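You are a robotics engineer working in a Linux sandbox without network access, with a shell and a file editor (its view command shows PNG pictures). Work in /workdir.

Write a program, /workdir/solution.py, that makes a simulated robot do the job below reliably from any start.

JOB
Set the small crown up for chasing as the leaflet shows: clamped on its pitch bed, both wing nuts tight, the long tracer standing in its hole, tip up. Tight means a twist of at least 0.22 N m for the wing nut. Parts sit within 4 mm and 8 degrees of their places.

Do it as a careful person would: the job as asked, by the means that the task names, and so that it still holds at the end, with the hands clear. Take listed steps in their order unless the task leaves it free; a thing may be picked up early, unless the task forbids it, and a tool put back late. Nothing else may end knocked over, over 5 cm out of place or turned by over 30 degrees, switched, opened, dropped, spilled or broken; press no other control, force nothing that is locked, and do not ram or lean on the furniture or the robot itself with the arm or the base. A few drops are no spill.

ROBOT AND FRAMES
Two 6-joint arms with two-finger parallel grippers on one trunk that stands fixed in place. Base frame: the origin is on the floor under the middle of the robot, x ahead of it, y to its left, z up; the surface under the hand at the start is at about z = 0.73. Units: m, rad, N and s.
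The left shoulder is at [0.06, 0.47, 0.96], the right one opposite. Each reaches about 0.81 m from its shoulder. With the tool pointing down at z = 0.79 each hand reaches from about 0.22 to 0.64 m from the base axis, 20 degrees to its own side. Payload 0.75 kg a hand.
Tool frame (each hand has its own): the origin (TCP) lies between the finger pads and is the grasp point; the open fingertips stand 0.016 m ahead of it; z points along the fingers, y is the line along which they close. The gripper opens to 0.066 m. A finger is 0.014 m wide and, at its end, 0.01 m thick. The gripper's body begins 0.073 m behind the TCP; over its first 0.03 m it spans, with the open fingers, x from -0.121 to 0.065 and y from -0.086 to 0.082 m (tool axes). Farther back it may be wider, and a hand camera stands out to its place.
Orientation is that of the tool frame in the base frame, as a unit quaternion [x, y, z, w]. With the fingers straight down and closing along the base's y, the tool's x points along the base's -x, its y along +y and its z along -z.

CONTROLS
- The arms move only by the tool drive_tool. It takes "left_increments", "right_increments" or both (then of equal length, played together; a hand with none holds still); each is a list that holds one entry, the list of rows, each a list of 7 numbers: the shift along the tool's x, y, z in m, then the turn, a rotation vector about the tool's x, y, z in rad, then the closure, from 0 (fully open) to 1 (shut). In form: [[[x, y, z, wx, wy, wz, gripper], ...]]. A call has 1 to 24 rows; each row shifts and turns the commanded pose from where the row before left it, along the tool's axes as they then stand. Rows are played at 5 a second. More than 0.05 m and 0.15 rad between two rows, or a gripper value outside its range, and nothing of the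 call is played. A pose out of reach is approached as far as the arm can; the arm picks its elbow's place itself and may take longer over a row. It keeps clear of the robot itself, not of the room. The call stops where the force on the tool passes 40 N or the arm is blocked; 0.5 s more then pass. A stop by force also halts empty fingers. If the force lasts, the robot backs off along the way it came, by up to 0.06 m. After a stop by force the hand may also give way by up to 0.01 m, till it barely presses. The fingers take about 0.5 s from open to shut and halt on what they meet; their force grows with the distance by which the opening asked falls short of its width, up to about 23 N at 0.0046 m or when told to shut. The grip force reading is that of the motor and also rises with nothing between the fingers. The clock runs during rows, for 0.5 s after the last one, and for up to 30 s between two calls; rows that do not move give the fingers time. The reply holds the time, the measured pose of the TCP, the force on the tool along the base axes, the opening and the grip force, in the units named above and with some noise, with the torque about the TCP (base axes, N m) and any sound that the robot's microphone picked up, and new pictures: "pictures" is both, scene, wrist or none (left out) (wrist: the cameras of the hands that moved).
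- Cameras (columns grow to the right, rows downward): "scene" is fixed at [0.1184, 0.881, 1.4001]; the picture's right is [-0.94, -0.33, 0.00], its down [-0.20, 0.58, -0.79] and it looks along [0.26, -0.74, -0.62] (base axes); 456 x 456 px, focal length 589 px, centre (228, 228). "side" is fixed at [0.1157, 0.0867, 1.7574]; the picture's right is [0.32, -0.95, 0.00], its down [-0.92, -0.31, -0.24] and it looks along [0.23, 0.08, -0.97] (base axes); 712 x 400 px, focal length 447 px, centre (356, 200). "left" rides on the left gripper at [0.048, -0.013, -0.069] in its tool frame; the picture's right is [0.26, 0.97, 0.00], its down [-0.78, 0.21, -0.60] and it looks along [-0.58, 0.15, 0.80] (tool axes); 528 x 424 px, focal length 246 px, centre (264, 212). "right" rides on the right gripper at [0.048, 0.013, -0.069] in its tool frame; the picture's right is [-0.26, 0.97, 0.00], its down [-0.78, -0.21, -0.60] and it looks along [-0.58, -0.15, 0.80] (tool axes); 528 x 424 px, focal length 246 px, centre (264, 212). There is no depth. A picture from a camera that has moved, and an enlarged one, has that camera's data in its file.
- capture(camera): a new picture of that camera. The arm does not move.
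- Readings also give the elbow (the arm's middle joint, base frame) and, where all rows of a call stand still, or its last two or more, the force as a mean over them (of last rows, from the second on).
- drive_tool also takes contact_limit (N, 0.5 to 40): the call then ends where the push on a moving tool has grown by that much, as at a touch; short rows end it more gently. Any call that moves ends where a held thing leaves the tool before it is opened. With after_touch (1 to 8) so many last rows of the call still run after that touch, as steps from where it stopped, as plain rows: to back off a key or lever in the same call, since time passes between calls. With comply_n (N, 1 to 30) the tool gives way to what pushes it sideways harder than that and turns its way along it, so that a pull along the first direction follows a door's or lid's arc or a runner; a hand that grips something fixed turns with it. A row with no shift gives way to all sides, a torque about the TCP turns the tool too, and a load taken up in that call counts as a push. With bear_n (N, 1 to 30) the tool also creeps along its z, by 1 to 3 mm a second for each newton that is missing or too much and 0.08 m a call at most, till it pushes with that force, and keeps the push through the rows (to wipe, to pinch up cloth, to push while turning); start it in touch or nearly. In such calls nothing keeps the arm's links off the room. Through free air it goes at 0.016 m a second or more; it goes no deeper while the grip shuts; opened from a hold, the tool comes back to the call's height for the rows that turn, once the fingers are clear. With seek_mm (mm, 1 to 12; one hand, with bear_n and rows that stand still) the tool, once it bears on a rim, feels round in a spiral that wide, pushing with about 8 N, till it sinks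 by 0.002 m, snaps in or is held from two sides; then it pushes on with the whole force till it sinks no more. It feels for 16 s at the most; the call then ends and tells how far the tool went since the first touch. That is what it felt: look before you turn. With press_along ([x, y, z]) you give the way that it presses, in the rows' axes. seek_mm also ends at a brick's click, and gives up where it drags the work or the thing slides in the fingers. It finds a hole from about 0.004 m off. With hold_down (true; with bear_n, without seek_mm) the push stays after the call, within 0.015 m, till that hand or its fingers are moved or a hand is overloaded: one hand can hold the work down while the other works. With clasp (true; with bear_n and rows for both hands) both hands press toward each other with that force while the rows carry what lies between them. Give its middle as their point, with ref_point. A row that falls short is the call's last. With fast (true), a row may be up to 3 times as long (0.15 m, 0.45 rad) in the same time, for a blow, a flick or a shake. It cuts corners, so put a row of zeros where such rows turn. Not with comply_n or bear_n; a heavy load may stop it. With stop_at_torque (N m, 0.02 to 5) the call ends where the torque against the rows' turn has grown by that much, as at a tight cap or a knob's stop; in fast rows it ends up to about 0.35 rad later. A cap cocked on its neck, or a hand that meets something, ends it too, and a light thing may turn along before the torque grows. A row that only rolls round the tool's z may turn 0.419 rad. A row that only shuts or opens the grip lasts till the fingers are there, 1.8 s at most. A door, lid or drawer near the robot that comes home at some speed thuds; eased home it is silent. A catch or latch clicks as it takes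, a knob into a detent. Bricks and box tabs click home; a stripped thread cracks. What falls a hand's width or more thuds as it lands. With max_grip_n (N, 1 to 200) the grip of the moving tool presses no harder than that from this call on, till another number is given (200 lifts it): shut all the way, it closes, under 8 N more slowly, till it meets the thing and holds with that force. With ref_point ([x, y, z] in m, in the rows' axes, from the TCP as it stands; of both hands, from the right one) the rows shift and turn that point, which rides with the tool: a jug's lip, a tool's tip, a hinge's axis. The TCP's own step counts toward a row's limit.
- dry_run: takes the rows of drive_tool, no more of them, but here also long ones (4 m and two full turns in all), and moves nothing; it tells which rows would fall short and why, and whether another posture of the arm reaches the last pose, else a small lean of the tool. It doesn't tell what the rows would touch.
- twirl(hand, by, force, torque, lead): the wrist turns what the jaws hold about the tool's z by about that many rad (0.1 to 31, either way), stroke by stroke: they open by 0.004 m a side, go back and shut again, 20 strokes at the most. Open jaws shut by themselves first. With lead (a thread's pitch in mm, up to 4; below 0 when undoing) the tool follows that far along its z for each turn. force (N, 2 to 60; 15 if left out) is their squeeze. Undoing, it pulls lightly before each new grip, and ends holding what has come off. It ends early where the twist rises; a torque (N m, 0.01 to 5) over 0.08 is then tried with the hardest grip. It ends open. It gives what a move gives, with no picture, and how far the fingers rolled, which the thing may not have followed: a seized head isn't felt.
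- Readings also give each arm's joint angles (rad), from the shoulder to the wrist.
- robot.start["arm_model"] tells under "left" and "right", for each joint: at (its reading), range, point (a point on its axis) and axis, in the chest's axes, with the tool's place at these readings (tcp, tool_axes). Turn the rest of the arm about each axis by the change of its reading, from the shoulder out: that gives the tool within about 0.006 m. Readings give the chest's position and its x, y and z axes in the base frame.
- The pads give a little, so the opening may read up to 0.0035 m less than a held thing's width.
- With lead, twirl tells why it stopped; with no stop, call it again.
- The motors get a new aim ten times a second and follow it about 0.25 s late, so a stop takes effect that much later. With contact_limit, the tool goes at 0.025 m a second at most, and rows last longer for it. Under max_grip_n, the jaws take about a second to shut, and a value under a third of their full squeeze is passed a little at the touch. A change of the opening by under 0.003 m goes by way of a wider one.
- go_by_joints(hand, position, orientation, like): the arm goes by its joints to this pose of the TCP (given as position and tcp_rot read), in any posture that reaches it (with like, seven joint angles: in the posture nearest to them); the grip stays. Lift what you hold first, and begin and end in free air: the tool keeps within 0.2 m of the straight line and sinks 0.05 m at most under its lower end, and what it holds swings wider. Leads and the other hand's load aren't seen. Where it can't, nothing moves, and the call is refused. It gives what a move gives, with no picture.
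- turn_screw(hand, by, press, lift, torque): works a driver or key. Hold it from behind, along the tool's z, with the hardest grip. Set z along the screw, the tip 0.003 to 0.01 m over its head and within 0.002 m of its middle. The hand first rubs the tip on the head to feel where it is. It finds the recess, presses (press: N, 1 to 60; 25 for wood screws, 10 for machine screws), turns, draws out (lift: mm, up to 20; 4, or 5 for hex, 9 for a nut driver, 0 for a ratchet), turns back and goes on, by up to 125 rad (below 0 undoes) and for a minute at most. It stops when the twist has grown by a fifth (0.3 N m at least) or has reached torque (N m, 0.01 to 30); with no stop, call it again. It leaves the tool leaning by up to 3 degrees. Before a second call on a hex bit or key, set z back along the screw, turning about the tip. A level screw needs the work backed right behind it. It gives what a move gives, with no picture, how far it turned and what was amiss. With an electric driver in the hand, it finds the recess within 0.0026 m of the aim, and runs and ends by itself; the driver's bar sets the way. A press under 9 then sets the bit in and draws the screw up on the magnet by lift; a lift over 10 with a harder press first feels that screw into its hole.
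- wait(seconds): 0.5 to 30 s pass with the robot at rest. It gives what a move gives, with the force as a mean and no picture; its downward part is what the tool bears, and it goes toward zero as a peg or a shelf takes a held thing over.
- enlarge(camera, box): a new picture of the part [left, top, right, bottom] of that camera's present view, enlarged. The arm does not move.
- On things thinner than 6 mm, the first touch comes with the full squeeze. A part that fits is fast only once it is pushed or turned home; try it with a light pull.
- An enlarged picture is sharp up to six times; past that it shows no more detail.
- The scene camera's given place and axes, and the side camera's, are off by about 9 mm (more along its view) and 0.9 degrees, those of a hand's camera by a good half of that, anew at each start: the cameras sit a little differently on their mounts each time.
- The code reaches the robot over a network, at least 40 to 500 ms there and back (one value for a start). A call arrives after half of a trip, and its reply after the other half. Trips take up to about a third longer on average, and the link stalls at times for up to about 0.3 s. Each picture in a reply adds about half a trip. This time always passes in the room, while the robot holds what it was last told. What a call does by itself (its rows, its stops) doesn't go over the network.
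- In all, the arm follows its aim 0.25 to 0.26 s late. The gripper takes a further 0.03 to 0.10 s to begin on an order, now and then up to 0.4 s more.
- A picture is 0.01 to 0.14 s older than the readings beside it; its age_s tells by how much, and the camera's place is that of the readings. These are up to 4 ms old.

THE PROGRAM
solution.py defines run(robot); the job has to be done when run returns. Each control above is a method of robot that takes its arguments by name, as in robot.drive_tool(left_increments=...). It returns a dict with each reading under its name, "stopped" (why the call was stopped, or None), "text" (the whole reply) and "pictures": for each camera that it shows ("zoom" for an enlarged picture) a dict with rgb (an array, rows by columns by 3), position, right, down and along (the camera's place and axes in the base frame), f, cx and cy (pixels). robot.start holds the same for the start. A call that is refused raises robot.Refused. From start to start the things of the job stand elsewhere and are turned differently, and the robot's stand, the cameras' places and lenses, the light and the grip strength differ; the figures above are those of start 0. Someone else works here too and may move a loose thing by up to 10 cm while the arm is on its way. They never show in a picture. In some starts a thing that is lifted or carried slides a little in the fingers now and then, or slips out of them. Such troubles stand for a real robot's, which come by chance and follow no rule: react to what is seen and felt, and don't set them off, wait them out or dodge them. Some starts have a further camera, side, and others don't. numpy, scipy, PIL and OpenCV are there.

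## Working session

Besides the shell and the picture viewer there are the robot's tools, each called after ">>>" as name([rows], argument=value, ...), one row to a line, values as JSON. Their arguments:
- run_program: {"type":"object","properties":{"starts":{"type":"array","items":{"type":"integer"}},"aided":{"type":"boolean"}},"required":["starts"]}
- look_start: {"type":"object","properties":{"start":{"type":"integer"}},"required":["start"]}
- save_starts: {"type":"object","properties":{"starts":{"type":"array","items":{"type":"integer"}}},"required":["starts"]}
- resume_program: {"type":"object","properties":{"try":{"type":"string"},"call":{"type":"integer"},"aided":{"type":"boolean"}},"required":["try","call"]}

Start 0 reads:
clock: 0.0
left_position: [0.3511, 0.2953, 1.0151]
left_tcp_rot: [0.002, 1.0, 0.005, -0.008]
left_force: [0.1, -0.5, -0.2]
left_torque: [0.02, 0.02, 0.01]
left_finger_gap: 0.0661
left_gripper_force: 0.0
left_joint angles: [0.541, -0.042, 0.0, 1.772, 0.0, 1.431, 0.538]
left_elbow: [0.1024, 0.4466, 1.2614]
right_position: [0.3408, -0.0868, 1.004]
right_tcp_rot: [-0.003, 1.0, -0.011, -0.006]
right_force: [0.4, -1.1, 0.1]
right_torque: [0.04, -0.06, -0.01]
right_finger_gap: 0.0659
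right_gripper_force: 0.0
right_joint angles: [0.939, 0.433, 0.0, 1.148, -0.002, 1.583, 0.932]
right_elbow: [0.1656, -0.3229, 1.2054]
chest position: [0.0002, -0.0, 0.9601]
chest axes: [[1.0, 0.0, 0.0], [0.0, 1.0, 0.0], [0.0, 0.0, 1.0]]
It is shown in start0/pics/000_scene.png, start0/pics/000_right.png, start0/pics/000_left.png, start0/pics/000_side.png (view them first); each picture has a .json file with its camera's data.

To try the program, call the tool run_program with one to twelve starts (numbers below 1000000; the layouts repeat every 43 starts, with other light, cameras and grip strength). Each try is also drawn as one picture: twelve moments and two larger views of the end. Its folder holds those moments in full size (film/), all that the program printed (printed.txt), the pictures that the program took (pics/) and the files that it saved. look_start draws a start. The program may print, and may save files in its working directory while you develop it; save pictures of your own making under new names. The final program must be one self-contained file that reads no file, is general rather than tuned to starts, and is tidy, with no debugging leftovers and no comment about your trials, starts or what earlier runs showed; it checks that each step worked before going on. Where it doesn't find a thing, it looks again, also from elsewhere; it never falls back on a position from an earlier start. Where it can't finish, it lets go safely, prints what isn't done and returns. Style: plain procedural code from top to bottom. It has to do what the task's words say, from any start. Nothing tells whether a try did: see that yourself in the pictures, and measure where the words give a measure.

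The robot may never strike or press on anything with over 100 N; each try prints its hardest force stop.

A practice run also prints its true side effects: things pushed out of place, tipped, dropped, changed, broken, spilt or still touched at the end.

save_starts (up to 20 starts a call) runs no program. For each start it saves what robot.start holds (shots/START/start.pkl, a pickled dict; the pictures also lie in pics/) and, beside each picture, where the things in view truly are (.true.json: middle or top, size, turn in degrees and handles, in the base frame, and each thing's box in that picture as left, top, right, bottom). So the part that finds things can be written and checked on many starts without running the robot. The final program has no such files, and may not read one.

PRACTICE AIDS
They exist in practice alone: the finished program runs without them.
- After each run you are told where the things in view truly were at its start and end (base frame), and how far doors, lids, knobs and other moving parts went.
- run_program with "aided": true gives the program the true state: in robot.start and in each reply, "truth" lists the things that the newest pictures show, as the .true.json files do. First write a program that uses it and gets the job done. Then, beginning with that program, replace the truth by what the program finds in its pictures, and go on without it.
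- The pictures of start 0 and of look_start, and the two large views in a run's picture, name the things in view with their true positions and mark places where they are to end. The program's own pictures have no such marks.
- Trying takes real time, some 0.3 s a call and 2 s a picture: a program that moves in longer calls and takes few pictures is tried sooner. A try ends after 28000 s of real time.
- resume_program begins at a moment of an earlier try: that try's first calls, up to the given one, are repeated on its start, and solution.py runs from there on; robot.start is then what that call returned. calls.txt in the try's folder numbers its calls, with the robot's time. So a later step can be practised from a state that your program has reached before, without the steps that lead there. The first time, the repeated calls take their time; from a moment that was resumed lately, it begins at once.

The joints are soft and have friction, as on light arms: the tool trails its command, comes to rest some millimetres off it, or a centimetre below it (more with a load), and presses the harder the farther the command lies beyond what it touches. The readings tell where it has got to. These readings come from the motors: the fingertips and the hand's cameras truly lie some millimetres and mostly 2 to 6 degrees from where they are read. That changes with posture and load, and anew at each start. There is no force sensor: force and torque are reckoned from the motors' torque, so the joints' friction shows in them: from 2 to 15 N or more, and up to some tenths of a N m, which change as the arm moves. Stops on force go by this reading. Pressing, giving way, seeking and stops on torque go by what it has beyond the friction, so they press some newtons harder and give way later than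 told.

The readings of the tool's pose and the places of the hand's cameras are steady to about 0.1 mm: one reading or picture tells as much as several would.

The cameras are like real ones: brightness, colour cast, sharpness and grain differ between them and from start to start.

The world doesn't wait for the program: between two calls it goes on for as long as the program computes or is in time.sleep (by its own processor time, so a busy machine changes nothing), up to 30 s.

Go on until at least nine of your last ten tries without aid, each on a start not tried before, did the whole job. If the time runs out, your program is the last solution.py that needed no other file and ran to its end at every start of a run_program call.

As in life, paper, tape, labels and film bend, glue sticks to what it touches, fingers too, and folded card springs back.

```bash
cd /workdir; ls -laR . | head -60; cat start0/pics/*.json
```

```text
.:
total 16
drwxr-xr-x  4 agent agent 4096 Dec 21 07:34 .
drwxr-xr-x 22 root  root  4096 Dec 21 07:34 ..
drwxr-xr-x  2 agent agent 4096 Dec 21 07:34 pics
drwxr-xr-x  3 agent agent 4096 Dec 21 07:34 start0

./pics:
total 8
drwxr-xr-x 2 agent agent 4096 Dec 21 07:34 .
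drwxr-xr-x 4 agent agent 4096 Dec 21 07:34 ..

./start0:
total 12
drwxr-xr-x 3 agent agent 4096 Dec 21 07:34 .
drwxr-xr-x 4 agent agent 4096 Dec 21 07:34 ..
drwxr-xr-x 2 agent agent 4096 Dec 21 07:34 pics

./start0/pics:
total 1288
drwxr-xr-x 2 agent agent   4096 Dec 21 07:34 .
drwxr-xr-x 3 agent agent   4096 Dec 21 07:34 ..
-rw-r--r-- 1 agent agent    196 Jan  1  1970 000_left.json
-rw-r--r-- 1 agent agent 307469 Jan  1  1970 000_left.png
-rw-r--r-- 1 agent agent    200 Jan  1  1970 000_right.json
-rw-r--r-- 1 agent agent 275290 Jan  1  1970 000_right.png
-rw-r--r-- 1 agent agent    197 Jan  1  1970 000_scene.json
-rw-r--r-- 1 agent agent 310196 Jan  1  1970 000_scene.png
-rw-r--r-- 1 agent agent    197 Jan  1  1970 000_side.json
-rw-r--r-- 1 agent agent 391480 Jan  1  1970 000_side.png
{"position": [0.3035, 0.2822, 1.0848], "right": [-0.2516, 0.9677, 0.014], "down": [0.786, 0.1959, 0.5864], "along": [0.5647, 0.1585, -0.8099], "f": 245.8, "cx": 264.0, "cy": 212.0, "age_s": 0.044}{"position": [0.2939, -0.0732, 1.0743], "right": [0.2515, 0.9676, -0.023], "down": [0.7836, -0.1895, 0.5917], "along": [0.5682, -0.1668, -0.8059], "f": 245.8, "cx": 264.0, "cy": 212.0, "age_s": 0.042}{"position": [0.1184, 0.881, 1.4001], "right": [-0.9446, -0.3284, 0.0], "down": [-0.2022, 0.5816, -0.788], "along": [0.2587, -0.7443, -0.6157], "f": 589.0, "cx": 228.0, "cy": 228.0, "age_s": 0.104}{"position": [0.1157, 0.0867, 1.7574], "right": [0.3163, -0.9487, 0.0], "down": [-0.9211, -0.3071, -0.2392], "along": [0.2269, 0.0757, -0.971], "f": 447.2, "cx": 356.0, "cy": 200.0, "age_s": 0.082}
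```

View /workdir/start0/pics/000_scene.png

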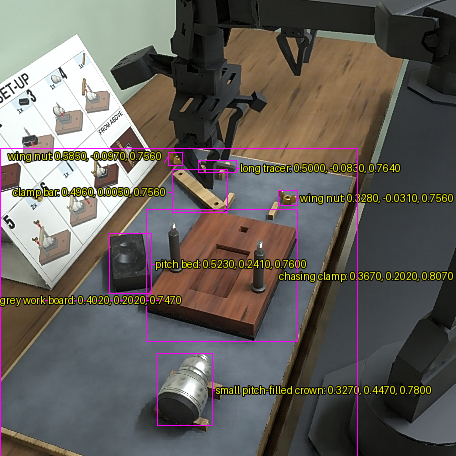

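View /workdir/start0/pics/000_right.png

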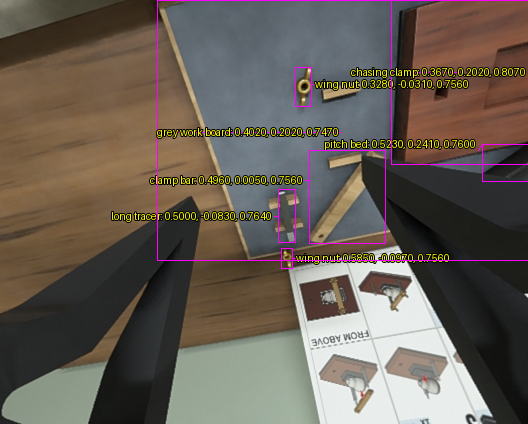

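View /workdir/start0/pics/000_left.png

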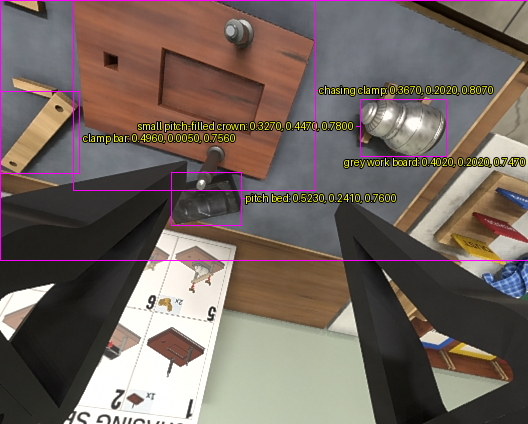

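View /workdir/start0/pics/000_side.png

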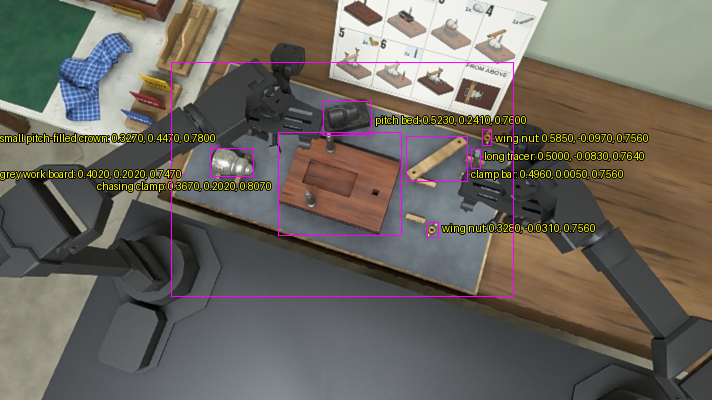

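>>> save_starts(starts=[0,1,2,3,4,5,6,7,8,9,10,11,12,13,14,15,16,17,18,19])

```text
shots/0: start.pkl, pics/000_scene.true.json, pics/000_right.true.json, pics/000_left.true.json, pics/000_side.true.json
shots/1: start.pkl, pics/000_scene.true.json, pics/000_right.true.json, pics/000_left.true.json, pics/000_side.true.json
shots/2: start.pkl, pics/000_scene.true.json, pics/000_right.true.json, pics/000_left.true.json, pics/000_side.true.json
shots/3: start.pkl, pics/000_scene.true.json, pics/000_right.true.json, pics/000_left.true.json, pics/000_side.true.json
shots/4: start.pkl, pics/000_scene.true.json, pics/000_right.true.json, pics/000_left.true.json, pics/000_side.true.json
shots/5: start.pkl, pics/000_scene.true.json, pics/000_right.true.json, pics/000_left.true.json, pics/000_side.true.json
shots/6: start.pkl, pics/000_scene.true.json, pics/000_right.true.json, pics/000_left.true.json, pics/000_side.true.json
shots/7: start.pkl, pics/000_scene.true.json, pics/000_right.true.json, pics/000_left.true.json, pics/000_side.true.json
shots/8: start.pkl, pics/000_scene.true.json, pics/000_right.true.json, pics/000_left.true.json, pics/000_side.true.json
shots/9: start.pkl, pics/000_scene.true.json, pics/000_right.true.json, pics/000_left.true.json, pics/000_side.true.json
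shots/10: start.pkl, pics/000_scene.true.json, pics/000_right.true.json, pics/000_left.true.json, pics/000_side.true.json
shots/11: start.pkl, pics/000_scene.true.json, pics/000_right.true.json, pics/000_left.true.json, pics/000_side.true.json
shots/12: start.pkl, pics/000_scene.true.json, pics/000_right.true.json, pics/000_left.true.json, pics/000_side.true.json
shots/13: start.pkl, pics/000_scene.true.json, pics/000_right.true.json, pics/000_left.true.json, pics/000_side.true.json
shots/14: start.pkl, pics/000_scene.true.json, pics/000_right.true.json, pics/000_left.true.json, pics/000_side.true.json
shots/15: start.pkl, pics/000_scene.true.json, pics/000_right.true.json, pics/000_left.true.json, pics/000_side.true.json
shots/16: start.pkl, pics/000_scene.true.json, pics/000_right.true.json, pics/000_left.true.json, pics/000_side.true.json
shots/17: start.pkl, pics/000_scene.true.json, pics/000_right.true.json, pics/000_left.true.json, pics/000_side.true.json
shots/18: start.pkl, pics/000_scene.true.json, pics/000_right.true.json, pics/000_left.true.json, pics/000_side.true.json
shots/19: start.pkl, pics/000_scene.true.json, pics/000_right.true.json, pics/000_left.true.json, pics/000_side.true.json
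```

```bash
cd /workdir; nproc; free -g; python3 -c "import cv2, numpy, scipy, PIL, sys; print(sys.version, cv2.__version__, numpy.__version__, scipy.__version__, PIL.__version__)"; pip list 2>/dev/null; which gcc g++ cc
```

```text
2
               total        used        free      shared  buff/cache   available
Mem:               3           0           3           0           0           3
Swap:              0           0           0
3.13.15 (main, Aug  5 2026, 12:25:43) [GCC 15.3.0] 4.12.0 2.3.5 1.16.1 12.3.0which: no gcc in (/usr/local/sbin:/usr/local/bin:/usr/sbin:/usr/bin:/sbin:/bin)
which: no g++ in (/usr/local/sbin:/usr/local/bin:/usr/sbin:/usr/bin:/sbin:/bin)
which: no cc in (/usr/local/sbin:/usr/local/bin:/usr/sbin:/usr/bin:/sbin:/bin)
```

>>> save_starts(starts=[20,21,22,23,24,25,26,27,28,29,30,31,32,33,34,35,36,37,38,39])

```text
shots/20: start.pkl, pics/000_scene.true.json, pics/000_right.true.json, pics/000_left.true.json, pics/000_side.true.json
shots/21: start.pkl, pics/000_scene.true.json, pics/000_right.true.json, pics/000_left.true.json, pics/000_side.true.json
shots/22: start.pkl, pics/000_scene.true.json, pics/000_right.true.json, pics/000_left.true.json, pics/000_side.true.json
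shots/23: start.pkl, pics/000_scene.true.json, pics/000_right.true.json, pics/000_left.true.json, pics/000_side.true.json
shots/24: start.pkl, pics/000_scene.true.json, pics/000_right.true.json, pics/000_left.true.json, pics/000_side.true.json
shots/25: start.pkl, pics/000_scene.true.json, pics/000_right.true.json, pics/000_left.true.json, pics/000_side.true.json
shots/26: start.pkl, pics/000_scene.true.json, pics/000_right.true.json, pics/000_left.true.json, pics/000_side.true.json
shots/27: start.pkl, pics/000_scene.true.json, pics/000_right.true.json, pics/000_left.true.json, pics/000_side.true.json
shots/28: start.pkl, pics/000_scene.true.json, pics/000_right.true.json, pics/000_left.true.json, pics/000_side.true.json
shots/29: start.pkl, pics/000_scene.true.json, pics/000_right.true.json, pics/000_left.true.json, pics/000_side.true.json
shots/30: start.pkl, pics/000_scene.true.json, pics/000_right.true.json, pics/000_left.true.json, pics/000_side.true.json
shots/31: start.pkl, pics/000_scene.true.json, pics/000_right.true.json, pics/000_left.true.json, pics/000_side.true.json
shots/32: start.pkl, pics/000_scene.true.json, pics/000_right.true.json, pics/000_left.true.json, pics/000_side.true.json
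shots/33: start.pkl, pics/000_scene.true.json, pics/000_right.true.json, pics/000_left.true.json, pics/000_side.true.json
shots/34: start.pkl, pics/000_scene.true.json, pics/000_right.true.json, pics/000_left.true.json, pics/000_side.true.json
shots/35: start.pkl, pics/000_scene.true.json, pics/000_right.true.json, pics/000_left.true.json, pics/000_side.true.json
shots/36: start.pkl, pics/000_scene.true.json, pics/000_right.true.json, pics/000_left.true.json, pics/000_side.true.json
shots/37: start.pkl, pics/000_scene.true.json, pics/000_right.true.json, pics/000_left.true.json, pics/000_side.true.json
shots/38: start.pkl, pics/000_scene.true.json, pics/000_right.true.json, pics/000_left.true.json, pics/000_side.true.json
shots/39: start.pkl, pics/000_scene.true.json, pics/000_right.true.json, pics/000_left.true.json, pics/000_side.true.json
```

```bash
cd /workdir; ls -R shots/0; cat shots/0/pics/000_scene.true.json; echo; python3 -c "
import pickle
d=pickle.load(open('shots/0/start.pkl','rb'))
for k,v in d.items():
    if k=='pictures':
        for c,p in v.items(): print(c,{a:(b if a!='rgb' else b.shape) for a,b in p.items()})
    else: print(k,':',v)
"
```

```text
shots/0:
pics
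start.pkl

shots/0/pics:
000_left.json
000_left.png
000_left.true.json
000_right.json
000_right.png
000_right.true.json
000_scene.json
000_scene.png
000_scene.true.json
000_side.json
000_side.png
000_side.true.json
{"time_s": 0.0, "things": [{"name": "pitch bed", "centre": [0.523, 0.241, 0.76], "size": [0.11, 0.056, 0.03], "yaw": -58.0, "tilt": 0, "foot_top_z": [0.745, 0.775], "box": [109, 233, 151, 293]}, {"name": "small pitch-filled crown", "centre": [0.327, 0.447, 0.78], "size": [0.058, 0.058, 0.094], "yaw": 0.0, "tilt": 90, "foot_top_z": [0.751, 0.809], "box": [157, 353, 212, 425]}, {"name": "clamp bar", "centre": [0.496, 0.005, 0.756], "size": [0.024, 0.165, 0.015], "yaw": -126.0, "tilt": 13, "foot_top_z": [0.742, 0.77], "box": [172, 169, 227, 212]}, {"name": "long tracer", "centre": [0.5, -0.083, 0.764], "size": [0.01, 0.01, 0.095], "yaw": -90.0, "tilt": 90, "foot_top_z": [0.759, 0.769], "box": [198, 160, 236, 172]}, {"name": "wing nut", "centre": [0.328, -0.031, 0.756], "size": [0.041, 0.019, 0.022], "yaw": -20.0, "tilt": 0, "foot_top_z": [0.745, 0.767], "box": [278, 190, 297, 205]}, {"name": "wing nut", "centre": [0.585, -0.097, 0.756], "size": [0.041, 0.019, 0.022], "yaw": 4.0, "tilt": 0, "foot_top_z": [0.745, 0.767], "box": [168, 152, 182, 165]}, {"name": "chasing clamp", "centre": [0.367, 0.202, 0.807], "size": [0.244, 0.174, 0.124], "yaw": -90.0, "tilt": 0, "foot_top_z": [0.745, 0.868], "box": [146, 209, 297, 341]}, {"name": "grey work board", "centre": [0.402, 0.202, 0.747], "size": [0.74, 0.37, 0.035], "yaw": -90.0, "tilt": 0, "foot_top_z": [0.73, 0.765], "box": [0, 148, 357, 456]}]}
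stopped : None
text : clock: 0.0
left_position: [0.3511, 0.2953, 1.0151]
left_tcp_rot: [0.002, 1.0, 0.005, -0.008]
left_force: [0.1, -0.5, -0.2]
left_torque: [0.02, 0.02, 0.01]
left_finger_gap: 0.0661
left_gripper_force: 0.0
left_joint angles: [0.541, -0.042, 0.0, 1.772, 0.0, 1.431, 0.538]
left_elbow: [0.1024, 0.4466, 1.2614]
right_position: [0.3408, -0.0868, 1.004]
right_tcp_rot: [-0.003, 1.0, -0.011, -0.006]
right_force: [0.4, -1.1, 0.1]
right_torque: [0.04, -0.06, -0.01]
right_finger_gap: 0.0659
right_gripper_force: 0.0
right_joint angles: [0.939, 0.433, 0.0, 1.148, -0.002, 1.583, 0.932]
right_elbow: [0.1656, -0.3229, 1.2054]
chest position: [0.0002, -0.0, 0.9601]
chest axes: [[1.0, 0.0, 0.0], [0.0, 1.0, 0.0], [0.0, 0.0, 1.0]]
clock : 0.0
left_position : [0.3511, 0.2953, 1.0151]
left_tcp_rot : [0.002, 1.0, 0.005, -0.008]
left_force : [0.1, -0.5, -0.2]
left_torque : [0.02, 0.02, 0.01]
left_finger_gap : 0.0661
left_gripper_force : 0.0
left_joint angles : [0.541, -0.042, 0.0, 1.772, 0.0, 1.431, 0.538]
left_elbow : [0.1024, 0.4466, 1.2614]
right_position : [0.3408, -0.0868, 1.004]
right_tcp_rot : [-0.003, 1.0, -0.011, -0.006]
right_force : [0.4, -1.1, 0.1]
right_torque : [0.04, -0.06, -0.01]
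right_finger_gap : 0.0659
right_gripper_force : 0.0
right_joint angles : [0.939, 0.433, 0.0, 1.148, -0.002, 1.583, 0.932]
right_elbow : [0.1656, -0.3229, 1.2054]
chest position : [0.0002, -0.0, 0.9601]
chest axes : [[1.0, 0.0, 0.0], [0.0, 1.0, 0.0], [0.0, 0.0, 1.0]]
scene {'position': array([0.1184, 0.881 , 1.4001]), 'right': array([-0.9446, -0.3284,  0.    ]), 'down': array([-0.2022,  0.5816, -0.788 ]), 'along': array([ 0.2587, -0.7443, -0.6157]), 'f': 589.0, 'cx': 228.0, 'cy': 228.0, 'age_s': 0.104, 'rgb': (456, 456, 3)}
right {'position': array([ 0.2939, -0.0732,  1.0743]), 'right': array([ 0.2515,  0.9676, -0.023 ]), 'down': array([ 0.7836, -0.1895,  0.5917]), 'along': array([ 0.5682, -0.1668, -0.8059]), 'f': 245.8, 'cx': 264.0, 'cy': 212.0, 'age_s': 0.042, 'rgb': (424, 528, 3)}
left {'position': array([0.3035, 0.2822, 1.0848]), 'right': array([-0.2516,  0.9677,  0.014 ]), 'down': array([0.786 , 0.1959, 0.5864]), 'along': array([ 0.5647,  0.1585, -0.8099]), 'f': 245.8, 'cx': 264.0, 'cy': 212.0, 'age_s': 0.044, 'rgb': (424, 528, 3)}
side {'position': array([0.1157, 0.0867, 1.7574]), 'right': array([ 0.3163, -0.9487,  0.    ]), 'down': array([-0.9211, -0.3071, -0.2392]), 'along': array([ 0.2269,  0.0757, -0.971 ]), 'f': 447.2, 'cx': 356.0, 'cy': 200.0, 'age_s': 0.082, 'rgb': (400, 712, 3)}
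arm_model : {'left': {'at': [0.5407, -0.04154, 0.00017, 1.77133, 0.00017, 1.43187, 0.53686], 'range': [[-3.05433, 3.05433], [-1.81514, 1.22173], [0.0, 0.0], [0.03491, 3.10669], [-3.05433, 3.05433], [-1.8326, 2.19911], [-3.05433, 3.05433]], 'point': [[0.06, 0.47, -0.048], [0.06, 0.47, 0.0], [0.06, 0.47, 0.0], [0.1003, 0.4458, 0.3022], [0.2696, 0.3441, 0.2706], [0.3543, 0.2933, 0.2547], [0.3525, 0.2943, 0.15]], 'axis': [[0.0, 0.0, -1.0], [0.5148, 0.8573, 0.0], [0.0, 0.0, 0.0], [0.5148, 0.8573, 0.0], [-0.8465, 0.5083, 0.1582], [0.5148, 0.8573, -0.0002], [0.0172, -0.0101, 0.9998]], 'slides': [False, False, False, False, False, False, False], 'tcp': [0.3509, 0.2953, 0.055], 'tool_axes': [[-0.9999, 0.003, 0.0165], [0.0032, 0.9999, 0.01], [-0.0165, 0.0101, -0.9998]]}, 'right': {'at': [0.93864, 0.43319, 0.0, 1.1493, -0.00157, 1.58336, 0.93218], 'range': [[-3.05433, 3.05433], [-1.81514, 1.22173], [0.0, 0.0], [0.03491, 3.10669], [-3.05433, 3.05433], [-1.8326, 2.19911], [-3.05433, 3.05433]], 'point': [[0.06, -0.47, -0.0481], [0.06, -0.47, 0.0], [0.06, -0.47, 0.0], [0.1664, -0.3248, 0.2473], [0.2845, -0.1634, 0.2449], [0.3436, -0.0828, 0.2438], [0.3422, -0.0849, 0.1391]], 'axis': [[0.0, 0.0, 1.0], [-0.8068, 0.5909, 0.0], [0.0, 0.0, 0.0], [-0.8068, 0.5909, 0.0], [0.5908, 0.8067, -0.0117], [-0.8068, 0.5909, -0.0016], [-0.0131, -0.0206, -0.9997]], 'slides': [False, False, False, False, False, False, False], 'tcp': [0.3411, -0.0869, 0.0441], 'tool_axes': [[-0.9999, -0.0056, 0.0124], [-0.0059, 0.9998, -0.0205], [-0.0123, -0.0206, -0.9997]]}}
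```

>>> save_starts(starts=[40,41,42,43,44,45,46,47])

```text
shots/40: start.pkl, pics/000_scene.true.json, pics/000_right.true.json, pics/000_left.true.json, pics/000_side.true.json
shots/41: start.pkl, pics/000_scene.true.json, pics/000_right.true.json, pics/000_left.true.json, pics/000_side.true.json
shots/42: start.pkl, pics/000_scene.true.json, pics/000_right.true.json, pics/000_left.true.json, pics/000_side.true.json
shots/43: start.pkl, pics/000_scene.true.json, pics/000_right.true.json, pics/000_left.true.json, pics/000_side.true.json
shots/44: start.pkl, pics/000_scene.true.json, pics/000_right.true.json, pics/000_left.true.json, pics/000_side.true.json
shots/45: start.pkl, pics/000_scene.true.json, pics/000_right.true.json, pics/000_left.true.json, pics/000_side.true.json
shots/46: start.pkl, pics/000_scene.true.json, pics/000_right.true.json, pics/000_left.true.json, pics/000_side.true.json
shots/47: start.pkl, pics/000_scene.true.json, pics/000_right.true.json, pics/000_left.true.json, pics/000_side.true.json
```

```bash
cd /workdir; cat > tab.py <<'E'
import json,glob,pickle,os
for s in range(48):
    if not os.path.exists(f'shots/{s}'): continue
    th={}
    for f in glob.glob(f'shots/{s}/pics/*.true.json'):
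        for t in json.load(open(f))['things']:
            th[(t['name'],tuple(t['centre']))]=t
    d=pickle.load(open(f'shots/{s}/start.pkl','rb'))
    print('==',s,list(d['pictures']),d['left_position'],d['right_position'],d['chest position'], d['pictures']['scene']['position'])
    for k in sorted(th):
        t=th[k]; print('   ',t['name'],t['centre'],t['size'],t['yaw'],t['tilt'],t['foot_top_z'], {a:b for a,b in t.items() if a not in ('name','centre','size','yaw','tilt','foot_top_z','box')} or '')
E
python3 tab.py | head -150
```

```text
== 0 ['scene', 'right', 'left', 'side'] [0.3511, 0.2953, 1.0151] [0.3408, -0.0868, 1.004] [0.0002, -0.0, 0.9601] [0.1184 0.881  1.4001]
    chasing clamp [0.367, 0.202, 0.807] [0.244, 0.174, 0.124] -90.0 0 [0.745, 0.868] 
    clamp bar [0.496, 0.005, 0.756] [0.024, 0.165, 0.015] -126.0 13 [0.742, 0.77] 
    grey work board [0.402, 0.202, 0.747] [0.74, 0.37, 0.035] -90.0 0 [0.73, 0.765] 
    long tracer [0.5, -0.083, 0.764] [0.01, 0.01, 0.095] -90.0 90 [0.759, 0.769] 
    pitch bed [0.523, 0.241, 0.76] [0.11, 0.056, 0.03] -58.0 0 [0.745, 0.775] 
    small pitch-filled crown [0.327, 0.447, 0.78] [0.058, 0.058, 0.094] 0.0 90 [0.751, 0.809] 
    wing nut [0.328, -0.031, 0.756] [0.041, 0.019, 0.022] -20.0 0 [0.745, 0.767] 
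    wing nut [0.585, -0.097, 0.756] [0.041, 0.019, 0.022] 4.0 0 [0.745, 0.767] 
== 1 ['scene', 'right', 'left', 'side'] [0.2616, 0.125, 1.0796] [0.3377, -0.0979, 1.0057] [0.0, -0.0001, 0.9602] [0.1724 0.6332 1.5278]
    chasing clamp [0.367, 0.102, 0.807] [0.244, 0.174, 0.124] -90.0 0 [0.745, 0.868] 
    clamp bar [0.345, -0.14, 0.752] [0.024, 0.165, 0.015] 46.0 0 [0.745, 0.76] 
    grey work board [0.402, 0.102, 0.747] [0.74, 0.37, 0.035] -90.0 0 [0.73, 0.765] 
    long tracer [0.5, -0.183, 0.764] [0.01, 0.01, 0.095] -90.0 90 [0.759, 0.769] 
    pitch bed [0.55, 0.204, 0.76] [0.11, 0.056, 0.03] 110.0 0 [0.745, 0.775] 
    small pitch-filled crown [0.327, 0.347, 0.78] [0.058, 0.058, 0.094] 0.0 90 [0.751, 0.809] 
    wing nut [0.312, -0.05, 0.756] [0.041, 0.019, 0.022] -2.0 0 [0.745, 0.767] 
    wing nut [0.557, -0.022, 0.756] [0.041, 0.019, 0.022] -36.0 0 [0.745, 0.767] 
== 2 ['scene', 'right', 'left', 'side'] [0.3684, 0.1967, 1.0288] [0.3252, -0.1373, 1.0125] [0.0001, 0.0, 0.9598] [-0.063  -0.8356  1.6844]
    blue name plate [0.367, 0.505, 0.766] [0.07, 0.004, 0.064] -90.0 0 [0.734, 0.798] 
    chasing clamp [0.367, 0.002, 0.807] [0.244, 0.174, 0.124] -90.0 0 [0.745, 0.868] 
    clamp bar [0.526, -0.065, 0.752] [0.024, 0.165, 0.015] -16.0 0 [0.745, 0.76] 
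    grey work board [0.402, 0.002, 0.747] [0.74, 0.37, 0.035] -90.0 0 [0.73, 0.765] 
    leaflet [0.721, 0.016, 0.863] [0.42, 0.193, 0.265] -90.0 0 [0.73, 0.995] 
    long tracer [0.5, -0.283, 0.764] [0.01, 0.01, 0.095] -90.0 90 [0.759, 0.769] 
    pitch bed [0.465, 0.329, 0.76] [0.11, 0.056, 0.03] 17.0 0 [0.745, 0.775] 
    plate block [0.415, 0.505, 0.74] [0.09, 0.14, 0.02] -90.0 0 [0.73, 0.75] 
    red name plate [0.415, 0.505, 0.766] [0.07, 0.004, 0.064] -90.0 0 [0.734, 0.798] 
    small pitch-filled crown [0.327, 0.247, 0.78] [0.058, 0.058, 0.094] 0.0 90 [0.751, 0.809] 
    wing nut [0.323, -0.293, 0.756] [0.041, 0.019, 0.022] 126.0 0 [0.745, 0.767] 
    wing nut [0.41, -0.28, 0.756] [0.041, 0.019, 0.022] 30.0 0 [0.745, 0.767] 
    yellow name plate [0.463, 0.505, 0.766] [0.07, 0.004, 0.064] -90.0 0 [0.734, 0.798] 
== 3 ['scene', 'right', 'left', 'side'] [0.266, 0.1153, 1.0747] [0.3174, -0.1557, 1.058] [0.0001, 0.0001, 0.96] [-0.5913  0.8705  1.9006]
    chasing clamp [0.417, 0.052, 0.807] [0.244, 0.174, 0.124] -90.0 0 [0.745, 0.868] 
    clamp bar [0.437, -0.138, 0.761] [0.024, 0.165, 0.015] -90.0 0 [0.754, 0.769] 
    grey work board [0.452, 0.052, 0.747] [0.74, 0.37, 0.035] -90.0 0 [0.73, 0.765] 
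    long tracer [0.55, -0.233, 0.764] [0.01, 0.01, 0.095] -90.0 90 [0.759, 0.769] 
    pitch bed [0.498, 0.236, 0.76] [0.11, 0.056, 0.03] 175.0 0 [0.745, 0.775] 
    small pitch-filled crown [0.377, 0.297, 0.78] [0.058, 0.058, 0.094] 0.0 90 [0.751, 0.809] 
    wing nut [0.356, -0.27, 0.756] [0.041, 0.019, 0.022] 34.0 0 [0.745, 0.767] 
    wing nut [0.621, -0.103, 0.756] [0.041, 0.019, 0.022] -128.0 0 [0.745, 0.767] 
== 4 ['scene', 'right', 'left', 'side'] [0.3437, 0.0787, 0.9641] [0.3533, -0.2232, 1.0774] [-0.0, -0.0001, 0.9601] [0.6304 0.7881 1.8084]
    chasing clamp [0.367, 0.002, 0.807] [0.244, 0.174, 0.124] -90.0 0 [0.745, 0.868] 
    clamp bar [0.343, -0.295, 0.752] [0.024, 0.165, 0.015] -126.0 0 [0.745, 0.76] 
    grey work board [0.402, 0.002, 0.747] [0.74, 0.37, 0.035] -90.0 0 [0.73, 0.765] 
    leaflet [0.716, 0.057, 0.863] [0.42, 0.193, 0.265] -93.0 0 [0.73, 0.995] 
    long tracer [0.5, -0.283, 0.764] [0.01, 0.01, 0.095] -90.0 90 [0.759, 0.769] 
    pitch bed [0.41, 0.304, 0.76] [0.11, 0.056, 0.03] -83.0 0 [0.745, 0.775] 
    small pitch-filled crown [0.327, 0.247, 0.78] [0.058, 0.058, 0.094] 0.0 90 [0.751, 0.809] 
    wing nut [0.481, -0.345, 0.756] [0.041, 0.019, 0.022] 71.0 0 [0.745, 0.767] 
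    wing nut [0.497, -0.185, 0.756] [0.041, 0.019, 0.022] 99.0 0 [0.745, 0.767] 
== 5 ['scene', 'right', 'left', 'side'] [0.401, 0.1135, 0.9633] [0.3044, -0.1808, 1.0796] [-0.0001, 0.0001, 0.9599] [ 0.5312 -0.9209  1.6365]
    blue name plate [0.417, 0.505, 0.766] [0.07, 0.004, 0.064] -90.0 0 [0.734, 0.798] 
    chasing clamp [0.417, 0.002, 0.807] [0.244, 0.174, 0.124] -90.0 0 [0.745, 0.868] 
    clamp bar [0.437, -0.188, 0.761] [0.024, 0.165, 0.015] -90.0 0 [0.754, 0.769] 
    grey work board [0.452, 0.002, 0.747] [0.74, 0.37, 0.035] -90.0 0 [0.73, 0.765] 
    leaflet [0.768, 0.037, 0.863] [0.42, 0.193, 0.265] -92.0 0 [0.73, 0.995] 
    long tracer [0.55, -0.283, 0.764] [0.01, 0.01, 0.095] -90.0 90 [0.759, 0.769] 
    pitch bed [0.551, 0.228, 0.76] [0.11, 0.056, 0.03] -116.0 0 [0.745, 0.775] 
    red name plate [0.465, 0.505, 0.766] [0.07, 0.004, 0.064] -90.0 0 [0.734, 0.798] 
    small pitch-filled crown [0.377, 0.247, 0.78] [0.058, 0.058, 0.094] 0.0 90 [0.751, 0.809] 
    wing nut [0.472, -0.24, 0.756] [0.041, 0.019, 0.022] -99.0 0 [0.745, 0.767] 
    wing nut [0.563, -0.067, 0.756] [0.041, 0.019, 0.022] 132.0 0 [0.745, 0.767] 
== 6 ['scene', 'right', 'left', 'side'] [0.3336, 0.1181, 1.0365] [0.3179, -0.1538, 1.0362] [0.0, -0.0001, 0.9601] [0.653  0.8317 1.817 ]
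    chasing clamp [0.417, 0.052, 0.807] [0.244, 0.174, 0.124] -90.0 0 [0.745, 0.868] 
    clamp bar [0.474, -0.274, 0.752] [0.024, 0.165, 0.015] -83.0 0 [0.745, 0.76] 
    grey work board [0.452, 0.052, 0.747] [0.74, 0.37, 0.035] -90.0 0 [0.73, 0.765] 
    long tracer [0.55, -0.233, 0.764] [0.01, 0.01, 0.095] -90.0 90 [0.759, 0.769] 
    pitch bed [0.5, 0.349, 0.76] [0.11, 0.056, 0.03] -144.0 0 [0.745, 0.775] 
    small pitch-filled crown [0.377, 0.297, 0.78] [0.058, 0.058, 0.094] 0.0 90 [0.751, 0.809] 
    wing nut [0.472, -0.188, 0.756] [0.041, 0.019, 0.022] -98.0 0 [0.745, 0.767] 
    wing nut [0.598, 0.005, 0.756] [0.041, 0.019, 0.022] -15.0 0 [0.745, 0.767] 
== 7 ['scene', 'right', 'left', 'side'] [0.322, 0.1465, 1.0289] [0.3876, -0.1519, 0.9642] [0.0001, 0.0001, 0.9602] [-0.1875 -1.0945  1.9028]
    blue name plate [0.367, 0.505, 0.766] [0.07, 0.004, 0.064] -90.0 0 [0.734, 0.798] 
    chasing clamp [0.367, 0.002, 0.807] [0.244, 0.174, 0.124] -90.0 0 [0.745, 0.868] 
    clamp bar [0.553, -0.07, 0.752] [0.024, 0.165, 0.015] 172.0 0 [0.745, 0.76] 
    grey work board [0.402, 0.002, 0.747] [0.74, 0.37, 0.035] -90.0 0 [0.73, 0.765] 
    leaflet [0.722, 0.012, 0.863] [0.42, 0.193, 0.265] -92.0 0 [0.73, 0.995] 
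    long tracer [0.5, -0.283, 0.764] [0.01, 0.01, 0.095] -90.0 90 [0.759, 0.769] 
    pitch bed [0.535, 0.314, 0.76] [0.11, 0.056, 0.03] -34.0 0 [0.745, 0.775] 
    small pitch-filled crown [0.327, 0.247, 0.78] [0.058, 0.058, 0.094] 0.0 90 [0.751, 0.809] 
    wing nut [0.369, -0.279, 0.756] [0.041, 0.019, 0.022] 92.0 0 [0.745, 0.767] 
    wing nut [0.493, -0.236, 0.756] [0.041, 0.019, 0.022] 145.0 0 [0.745, 0.767] 
== 8 ['scene', 'right', 'left', 'side'] [0.2841, 0.0502, 1.0378] [0.4224, -0.2448, 0.9862] [-0.0001, -0.0001, 0.96] [0.2651 0.455  1.6188]
    chasing clamp [0.417, 0.002, 0.807] [0.244, 0.174, 0.124] -90.0 0 [0.745, 0.868] 
    clamp bar [0.437, -0.188, 0.761] [0.024, 0.165, 0.015] -90.0 0 [0.754, 0.769] 
    grey work board [0.452, 0.002, 0.747] [0.74, 0.37, 0.035] -90.0 0 [0.73, 0.765] 
    long tracer [0.55, -0.283, 0.764] [0.01, 0.01, 0.095] -90.0 90 [0.759, 0.769] 
    pitch bed [0.542, 0.267, 0.76] [0.11, 0.056, 0.03] 137.0 0 [0.745, 0.775] 
    small pitch-filled crown [0.377, 0.247, 0.78] [0.058, 0.058, 0.094] 0.0 90 [0.751, 0.809] 
    wing nut [0.489, -0.234, 0.756] [0.041, 0.019, 0.022] -144.0 0 [0.745, 0.767] 
    wing nut [0.542, -0.339, 0.756] [0.041, 0.019, 0.022] 46.0 0 [0.745, 0.767] 
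== 9 ['scene', 'right', 'left', 'side'] [0.2779, 0.0811, 1.0747] [0.3092, -0.1716, 1.0519] [0.0001, 0.0, 0.96] [-0.0883 -1.2384  1.8858]
    chasing clamp [0.417, -0.048, 0.807] [0.244, 0.174, 0.124] -90.0 0 [0.745, 0.868] 
    clamp bar [0.572, -0.18, 0.752] [0.024, 0.165, 0.015] 153.0 0 [0.745, 0.76] 
    grey work board [0.452, -0.048, 0.747] [0.74, 0.37, 0.035] -90.0 0 [0.73, 0.765] 
    long tracer [0.55, -0.333, 0.764] [0.01, 0.01, 0.095] -90.0 90 [0.759, 0.769] 
    pitch bed [0.526, 0.148, 0.76] [0.11, 0.056, 0.03] 165.0 0 [0.745, 0.775] 
    small pitch-filled crown [0.377, 0.197, 0.78] [0.058, 0.058, 0.094] 0.0 90 [0.751, 0.809] 
    wing nut [0.301, -0.364, 0.756] [0.041, 0.019, 0.022] 7.0 0 [0.745, 0.767] 
    wing nut [0.32, -0.254, 0.756] [0.041, 0.019, 0.022] -23.0 0 [0.745, 0.767] 
== 10 ['scene', 'right', 'left', 'side'] [0.3407, 0.089, 0.9636] [0.3629, -0.2061, 1.0501] [0.0001, -0.0001, 0.9599] [0.6935 0.6356 1.3727]
    chasing clamp [0.367, 0.002, 0.807] [0.244, 0.174, 0.124] -90.0 0 [0.745, 0.868] 
    clamp bar [0.512, -0.208, 0.752] [0.024, 0.165, 0.015] -56.0 0 [0.745, 0.76] 
    grey work board [0.402, 0.002, 0.747] [0.74, 0.37, 0.035] -90.0 0 [0.73, 0.765] 
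    leaflet [0.702, -0.029, 0.863] [0.42, 0.193, 0.265] -91.0 0 [0.73, 0.995] 
    long tracer [0.5, -0.283, 0.764] [0.01, 0.01, 0.095] -90.0 90 [0.759, 0.769] 
    pitch bed [0.544, 0.281, 0.76] [0.11, 0.056, 0.03] -81.0 0 [0.745, 0.775] 
    small pitch-filled crown [0.327, 0.247, 0.78] [0.058, 0.058, 0.094] 0.0 90 [0.751, 0.809] 
    wing nut [0.479, -0.359, 0.756] [0.041, 0.019, 0.022] -7.0 0 [0.745, 0.767] 
    wing nut [0.518, -0.057, 0.756] [0.041, 0.019, 0.022] 171.0 0 [0.745, 0.767] 
== 11 ['scene', 'right', 'left', 'side'] [0.312, 0.1686, 1.0859] [0.3282, -0.1293, 1.0377] [0.0001, -0.0001, 0.9598] [ 0.6632 -0.5069  1.5209]
    chasing clamp [0.417, 0.052, 0.807] [0.244, 0.174, 0.124] -90.0 0 [0.745, 0.868] 
    clamp bar [0.437, -0.138, 0.761] [0.024, 0.165, 0.015] -90.0 0 [0.754, 0.769] 
    grey work board [0.452, 0.052, 0.747] [0.74, 0.37, 0.035] -90.0 0 [0.73, 0.765] 
    long tracer [0.55, -0.233, 0.764] [0.01, 0.01, 0.095] -90.0 90 [0.759, 0.769] 
    pitch bed [0.542, 0.361, 0.76] [0.11, 0.056, 0.03] -153.0 0 [0.745, 0.775] 
    small pitch-filled crown [0.377, 0.297, 0.78] [0.058, 0.058, 0.094] 0.0 90 [0.751, 0.809] 
    wing nut [0.343, -0.302, 0.756] [0.041, 0.019, 0.022] -54.0 0 [0.745, 0.767] 
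    wing nut [0.394, -0.248, 0.756] [0.041, 0.019, 0.022] 141.0 0 [0.745, 0.767] 
== 12 ['scene', 'right', 'left', 'side'] [0.3105, 0.1702, 1.0934] [0.3763, -0.1802, 1.0066] [0.0, 0.0001, 0.9599] [0.2269 0.7593 1.3889]
    chasing clamp [0.417, 0.052, 0.807] [0.244, 0.174, 0.124] -90.0 0 [0.745, 0.868] 
    clamp bar [0.401, -0.187, 0.752] [0.024, 0.165, 0.015] -90.0 0 [0.745, 0.76] 
    grey work board [0.452, 0.052, 0.747] [0.74, 0.37, 0.035] -90.0 0 [0.73, 0.765] 
    long tracer [0.55, -0.233, 0.764] [0.01, 0.01, 0.095] -90.0 90 [0.759, 0.769] 
    pitch bed [0.512, 0.273, 0.76] [0.11, 0.056, 0.03] 14.0 0 [0.745, 0.775] 
    small pitch-filled crown [0.377, 0.297, 0.78] [0.058, 0.058, 0.094] 0.0 90 [0.751, 0.809] 
    wing nut [0.293, -0.135, 0.756] [0.041, 0.019, 0.022] 100.0 0 [0.745, 0.767] 
    wing nut [0.624, -0.131, 0.756] [0.041, 0.019, 0.022] -7.0 0 [0.745, 0.767] 
== 13 ['scene', 'right', 'left', 'side'] [0.2633, 0.1211, 1.0839] [0.3167, -0.7251, 0.9963] [0.0001, -0.0, 0.96] [ 0.1333 -0.8552  1.5977]
    chasing clamp [0.417, 0.002, 0.807] [0.244, 0.174, 0.124] -90.0 0 [0.745, 0.868] 
    clamp bar [0.553, -0.138, 0.752] [0.024, 0.165, 0.015] -7.0 0 [0.745, 0.76] 
    grey work board [0.452, 0.002, 0.747] [0.74, 0.37, 0.035] -90.0 0 [0.73, 0.765] 
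    long tracer [0.55, -0.283, 0.764] [0.01, 0.01, 0.095] -90.0 90 [0.759, 0.769] 
    pitch bed [0.461, 0.224, 0.76] [0.11, 0.056, 0.03] -99.0 0 [0.745, 0.775] 
    small pitch-filled crown [0.377, 0.247, 0.78] [0.058, 0.058, 0.094] 0.0 90 [0.751, 0.809] 
    wing nut [0.376, -0.147, 0.756] [0.041, 0.019, 0.022] 9.0 0 [0.745, 0.767] 
    wing nut [0.609, -0.147, 0.756] [0.041, 0.019, 0.022] 89.0 0 [0.745, 0.767] 
== 14 ['scene', 'right', 'left', 'side'] [0.4005, 0.2535, 1.0347] [0.2844, -0.0451, 1.0529] [0.0, 0.0001, 0.9599] [ 0.5922 -0.4367  1.4472]
    chasing clamp [0.367, 0.202, 0.807] [0.244, 0.174, 0.124] -90.0 0 [0.745, 0.868] 
    clamp bar [0.41, -0.026, 0.756] [0.024, 0.165, 0.015] -94.0 13 [0.742, 0.77] 
    grey work board [0.402, 0.202, 0.747] [0.74, 0.37, 0.035] -90.0 0 [0.73, 0.765] 
    leaflet [0.721, 0.132, 0.863] [0.42, 0.193, 0.265] -93.0 0 [0.73, 0.995] 
    long tracer [0.5, -0.083, 0.764] [0.01, 0.01, 0.095] -90.0 90 [0.759, 0.769] 
    pitch bed [0.533, 0.158, 0.76] [0.11, 0.056, 0.03] -95.0 0 [0.745, 0.775] 
    small pitch-filled crown [0.327, 0.447, 0.78] [0.058, 0.058, 0.094] 0.0 90 [0.751, 0.809] 
    wing nut [0.294, -0.052, 0.756] [0.041, 0.019, 0.022] -105.0 0 [0.745, 0.767] 
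    wing nut [0.323, -0.179, 0.741] [0.041, 0.019, 0.022] 26.0 0 [0.73, 0.752] 
== 15 ['scene', 'right', 'left', 'side'] [0.3437, 0.0788, 0.9635] [0.4127, -0.3054, 1.0674] [0.0001, 0.0001, 0.9598] [-0.0717 -1.1207  1.9692]
    blue name plate [0.417, 0.455, 0.766] [0.07, 0.004, 0.064] -90.0 0 [0.734, 0.798] Traceback (most recent call last):
  File "/workdir/tab.py", line 9, in <module>
    print('==',s,list(d['pictures']),d['left_position'],d['right_position'],d['chest position'], d['pictures']['scene']['position'])
    ~~~~~^^^^^^^^^^^^^^^^^^^^^^^^^^^^^^^^^^^^^^^^^^^^^^^^^^^^^^^^^^^^^^^^^^^^^^^^^^^^^^^^^^^^^^^^^^^^^^^^^^^^^^^^^^^^^^^^^^^^^^^^^^^
BrokenPipeError: [Errno 32] Broken pipe
```

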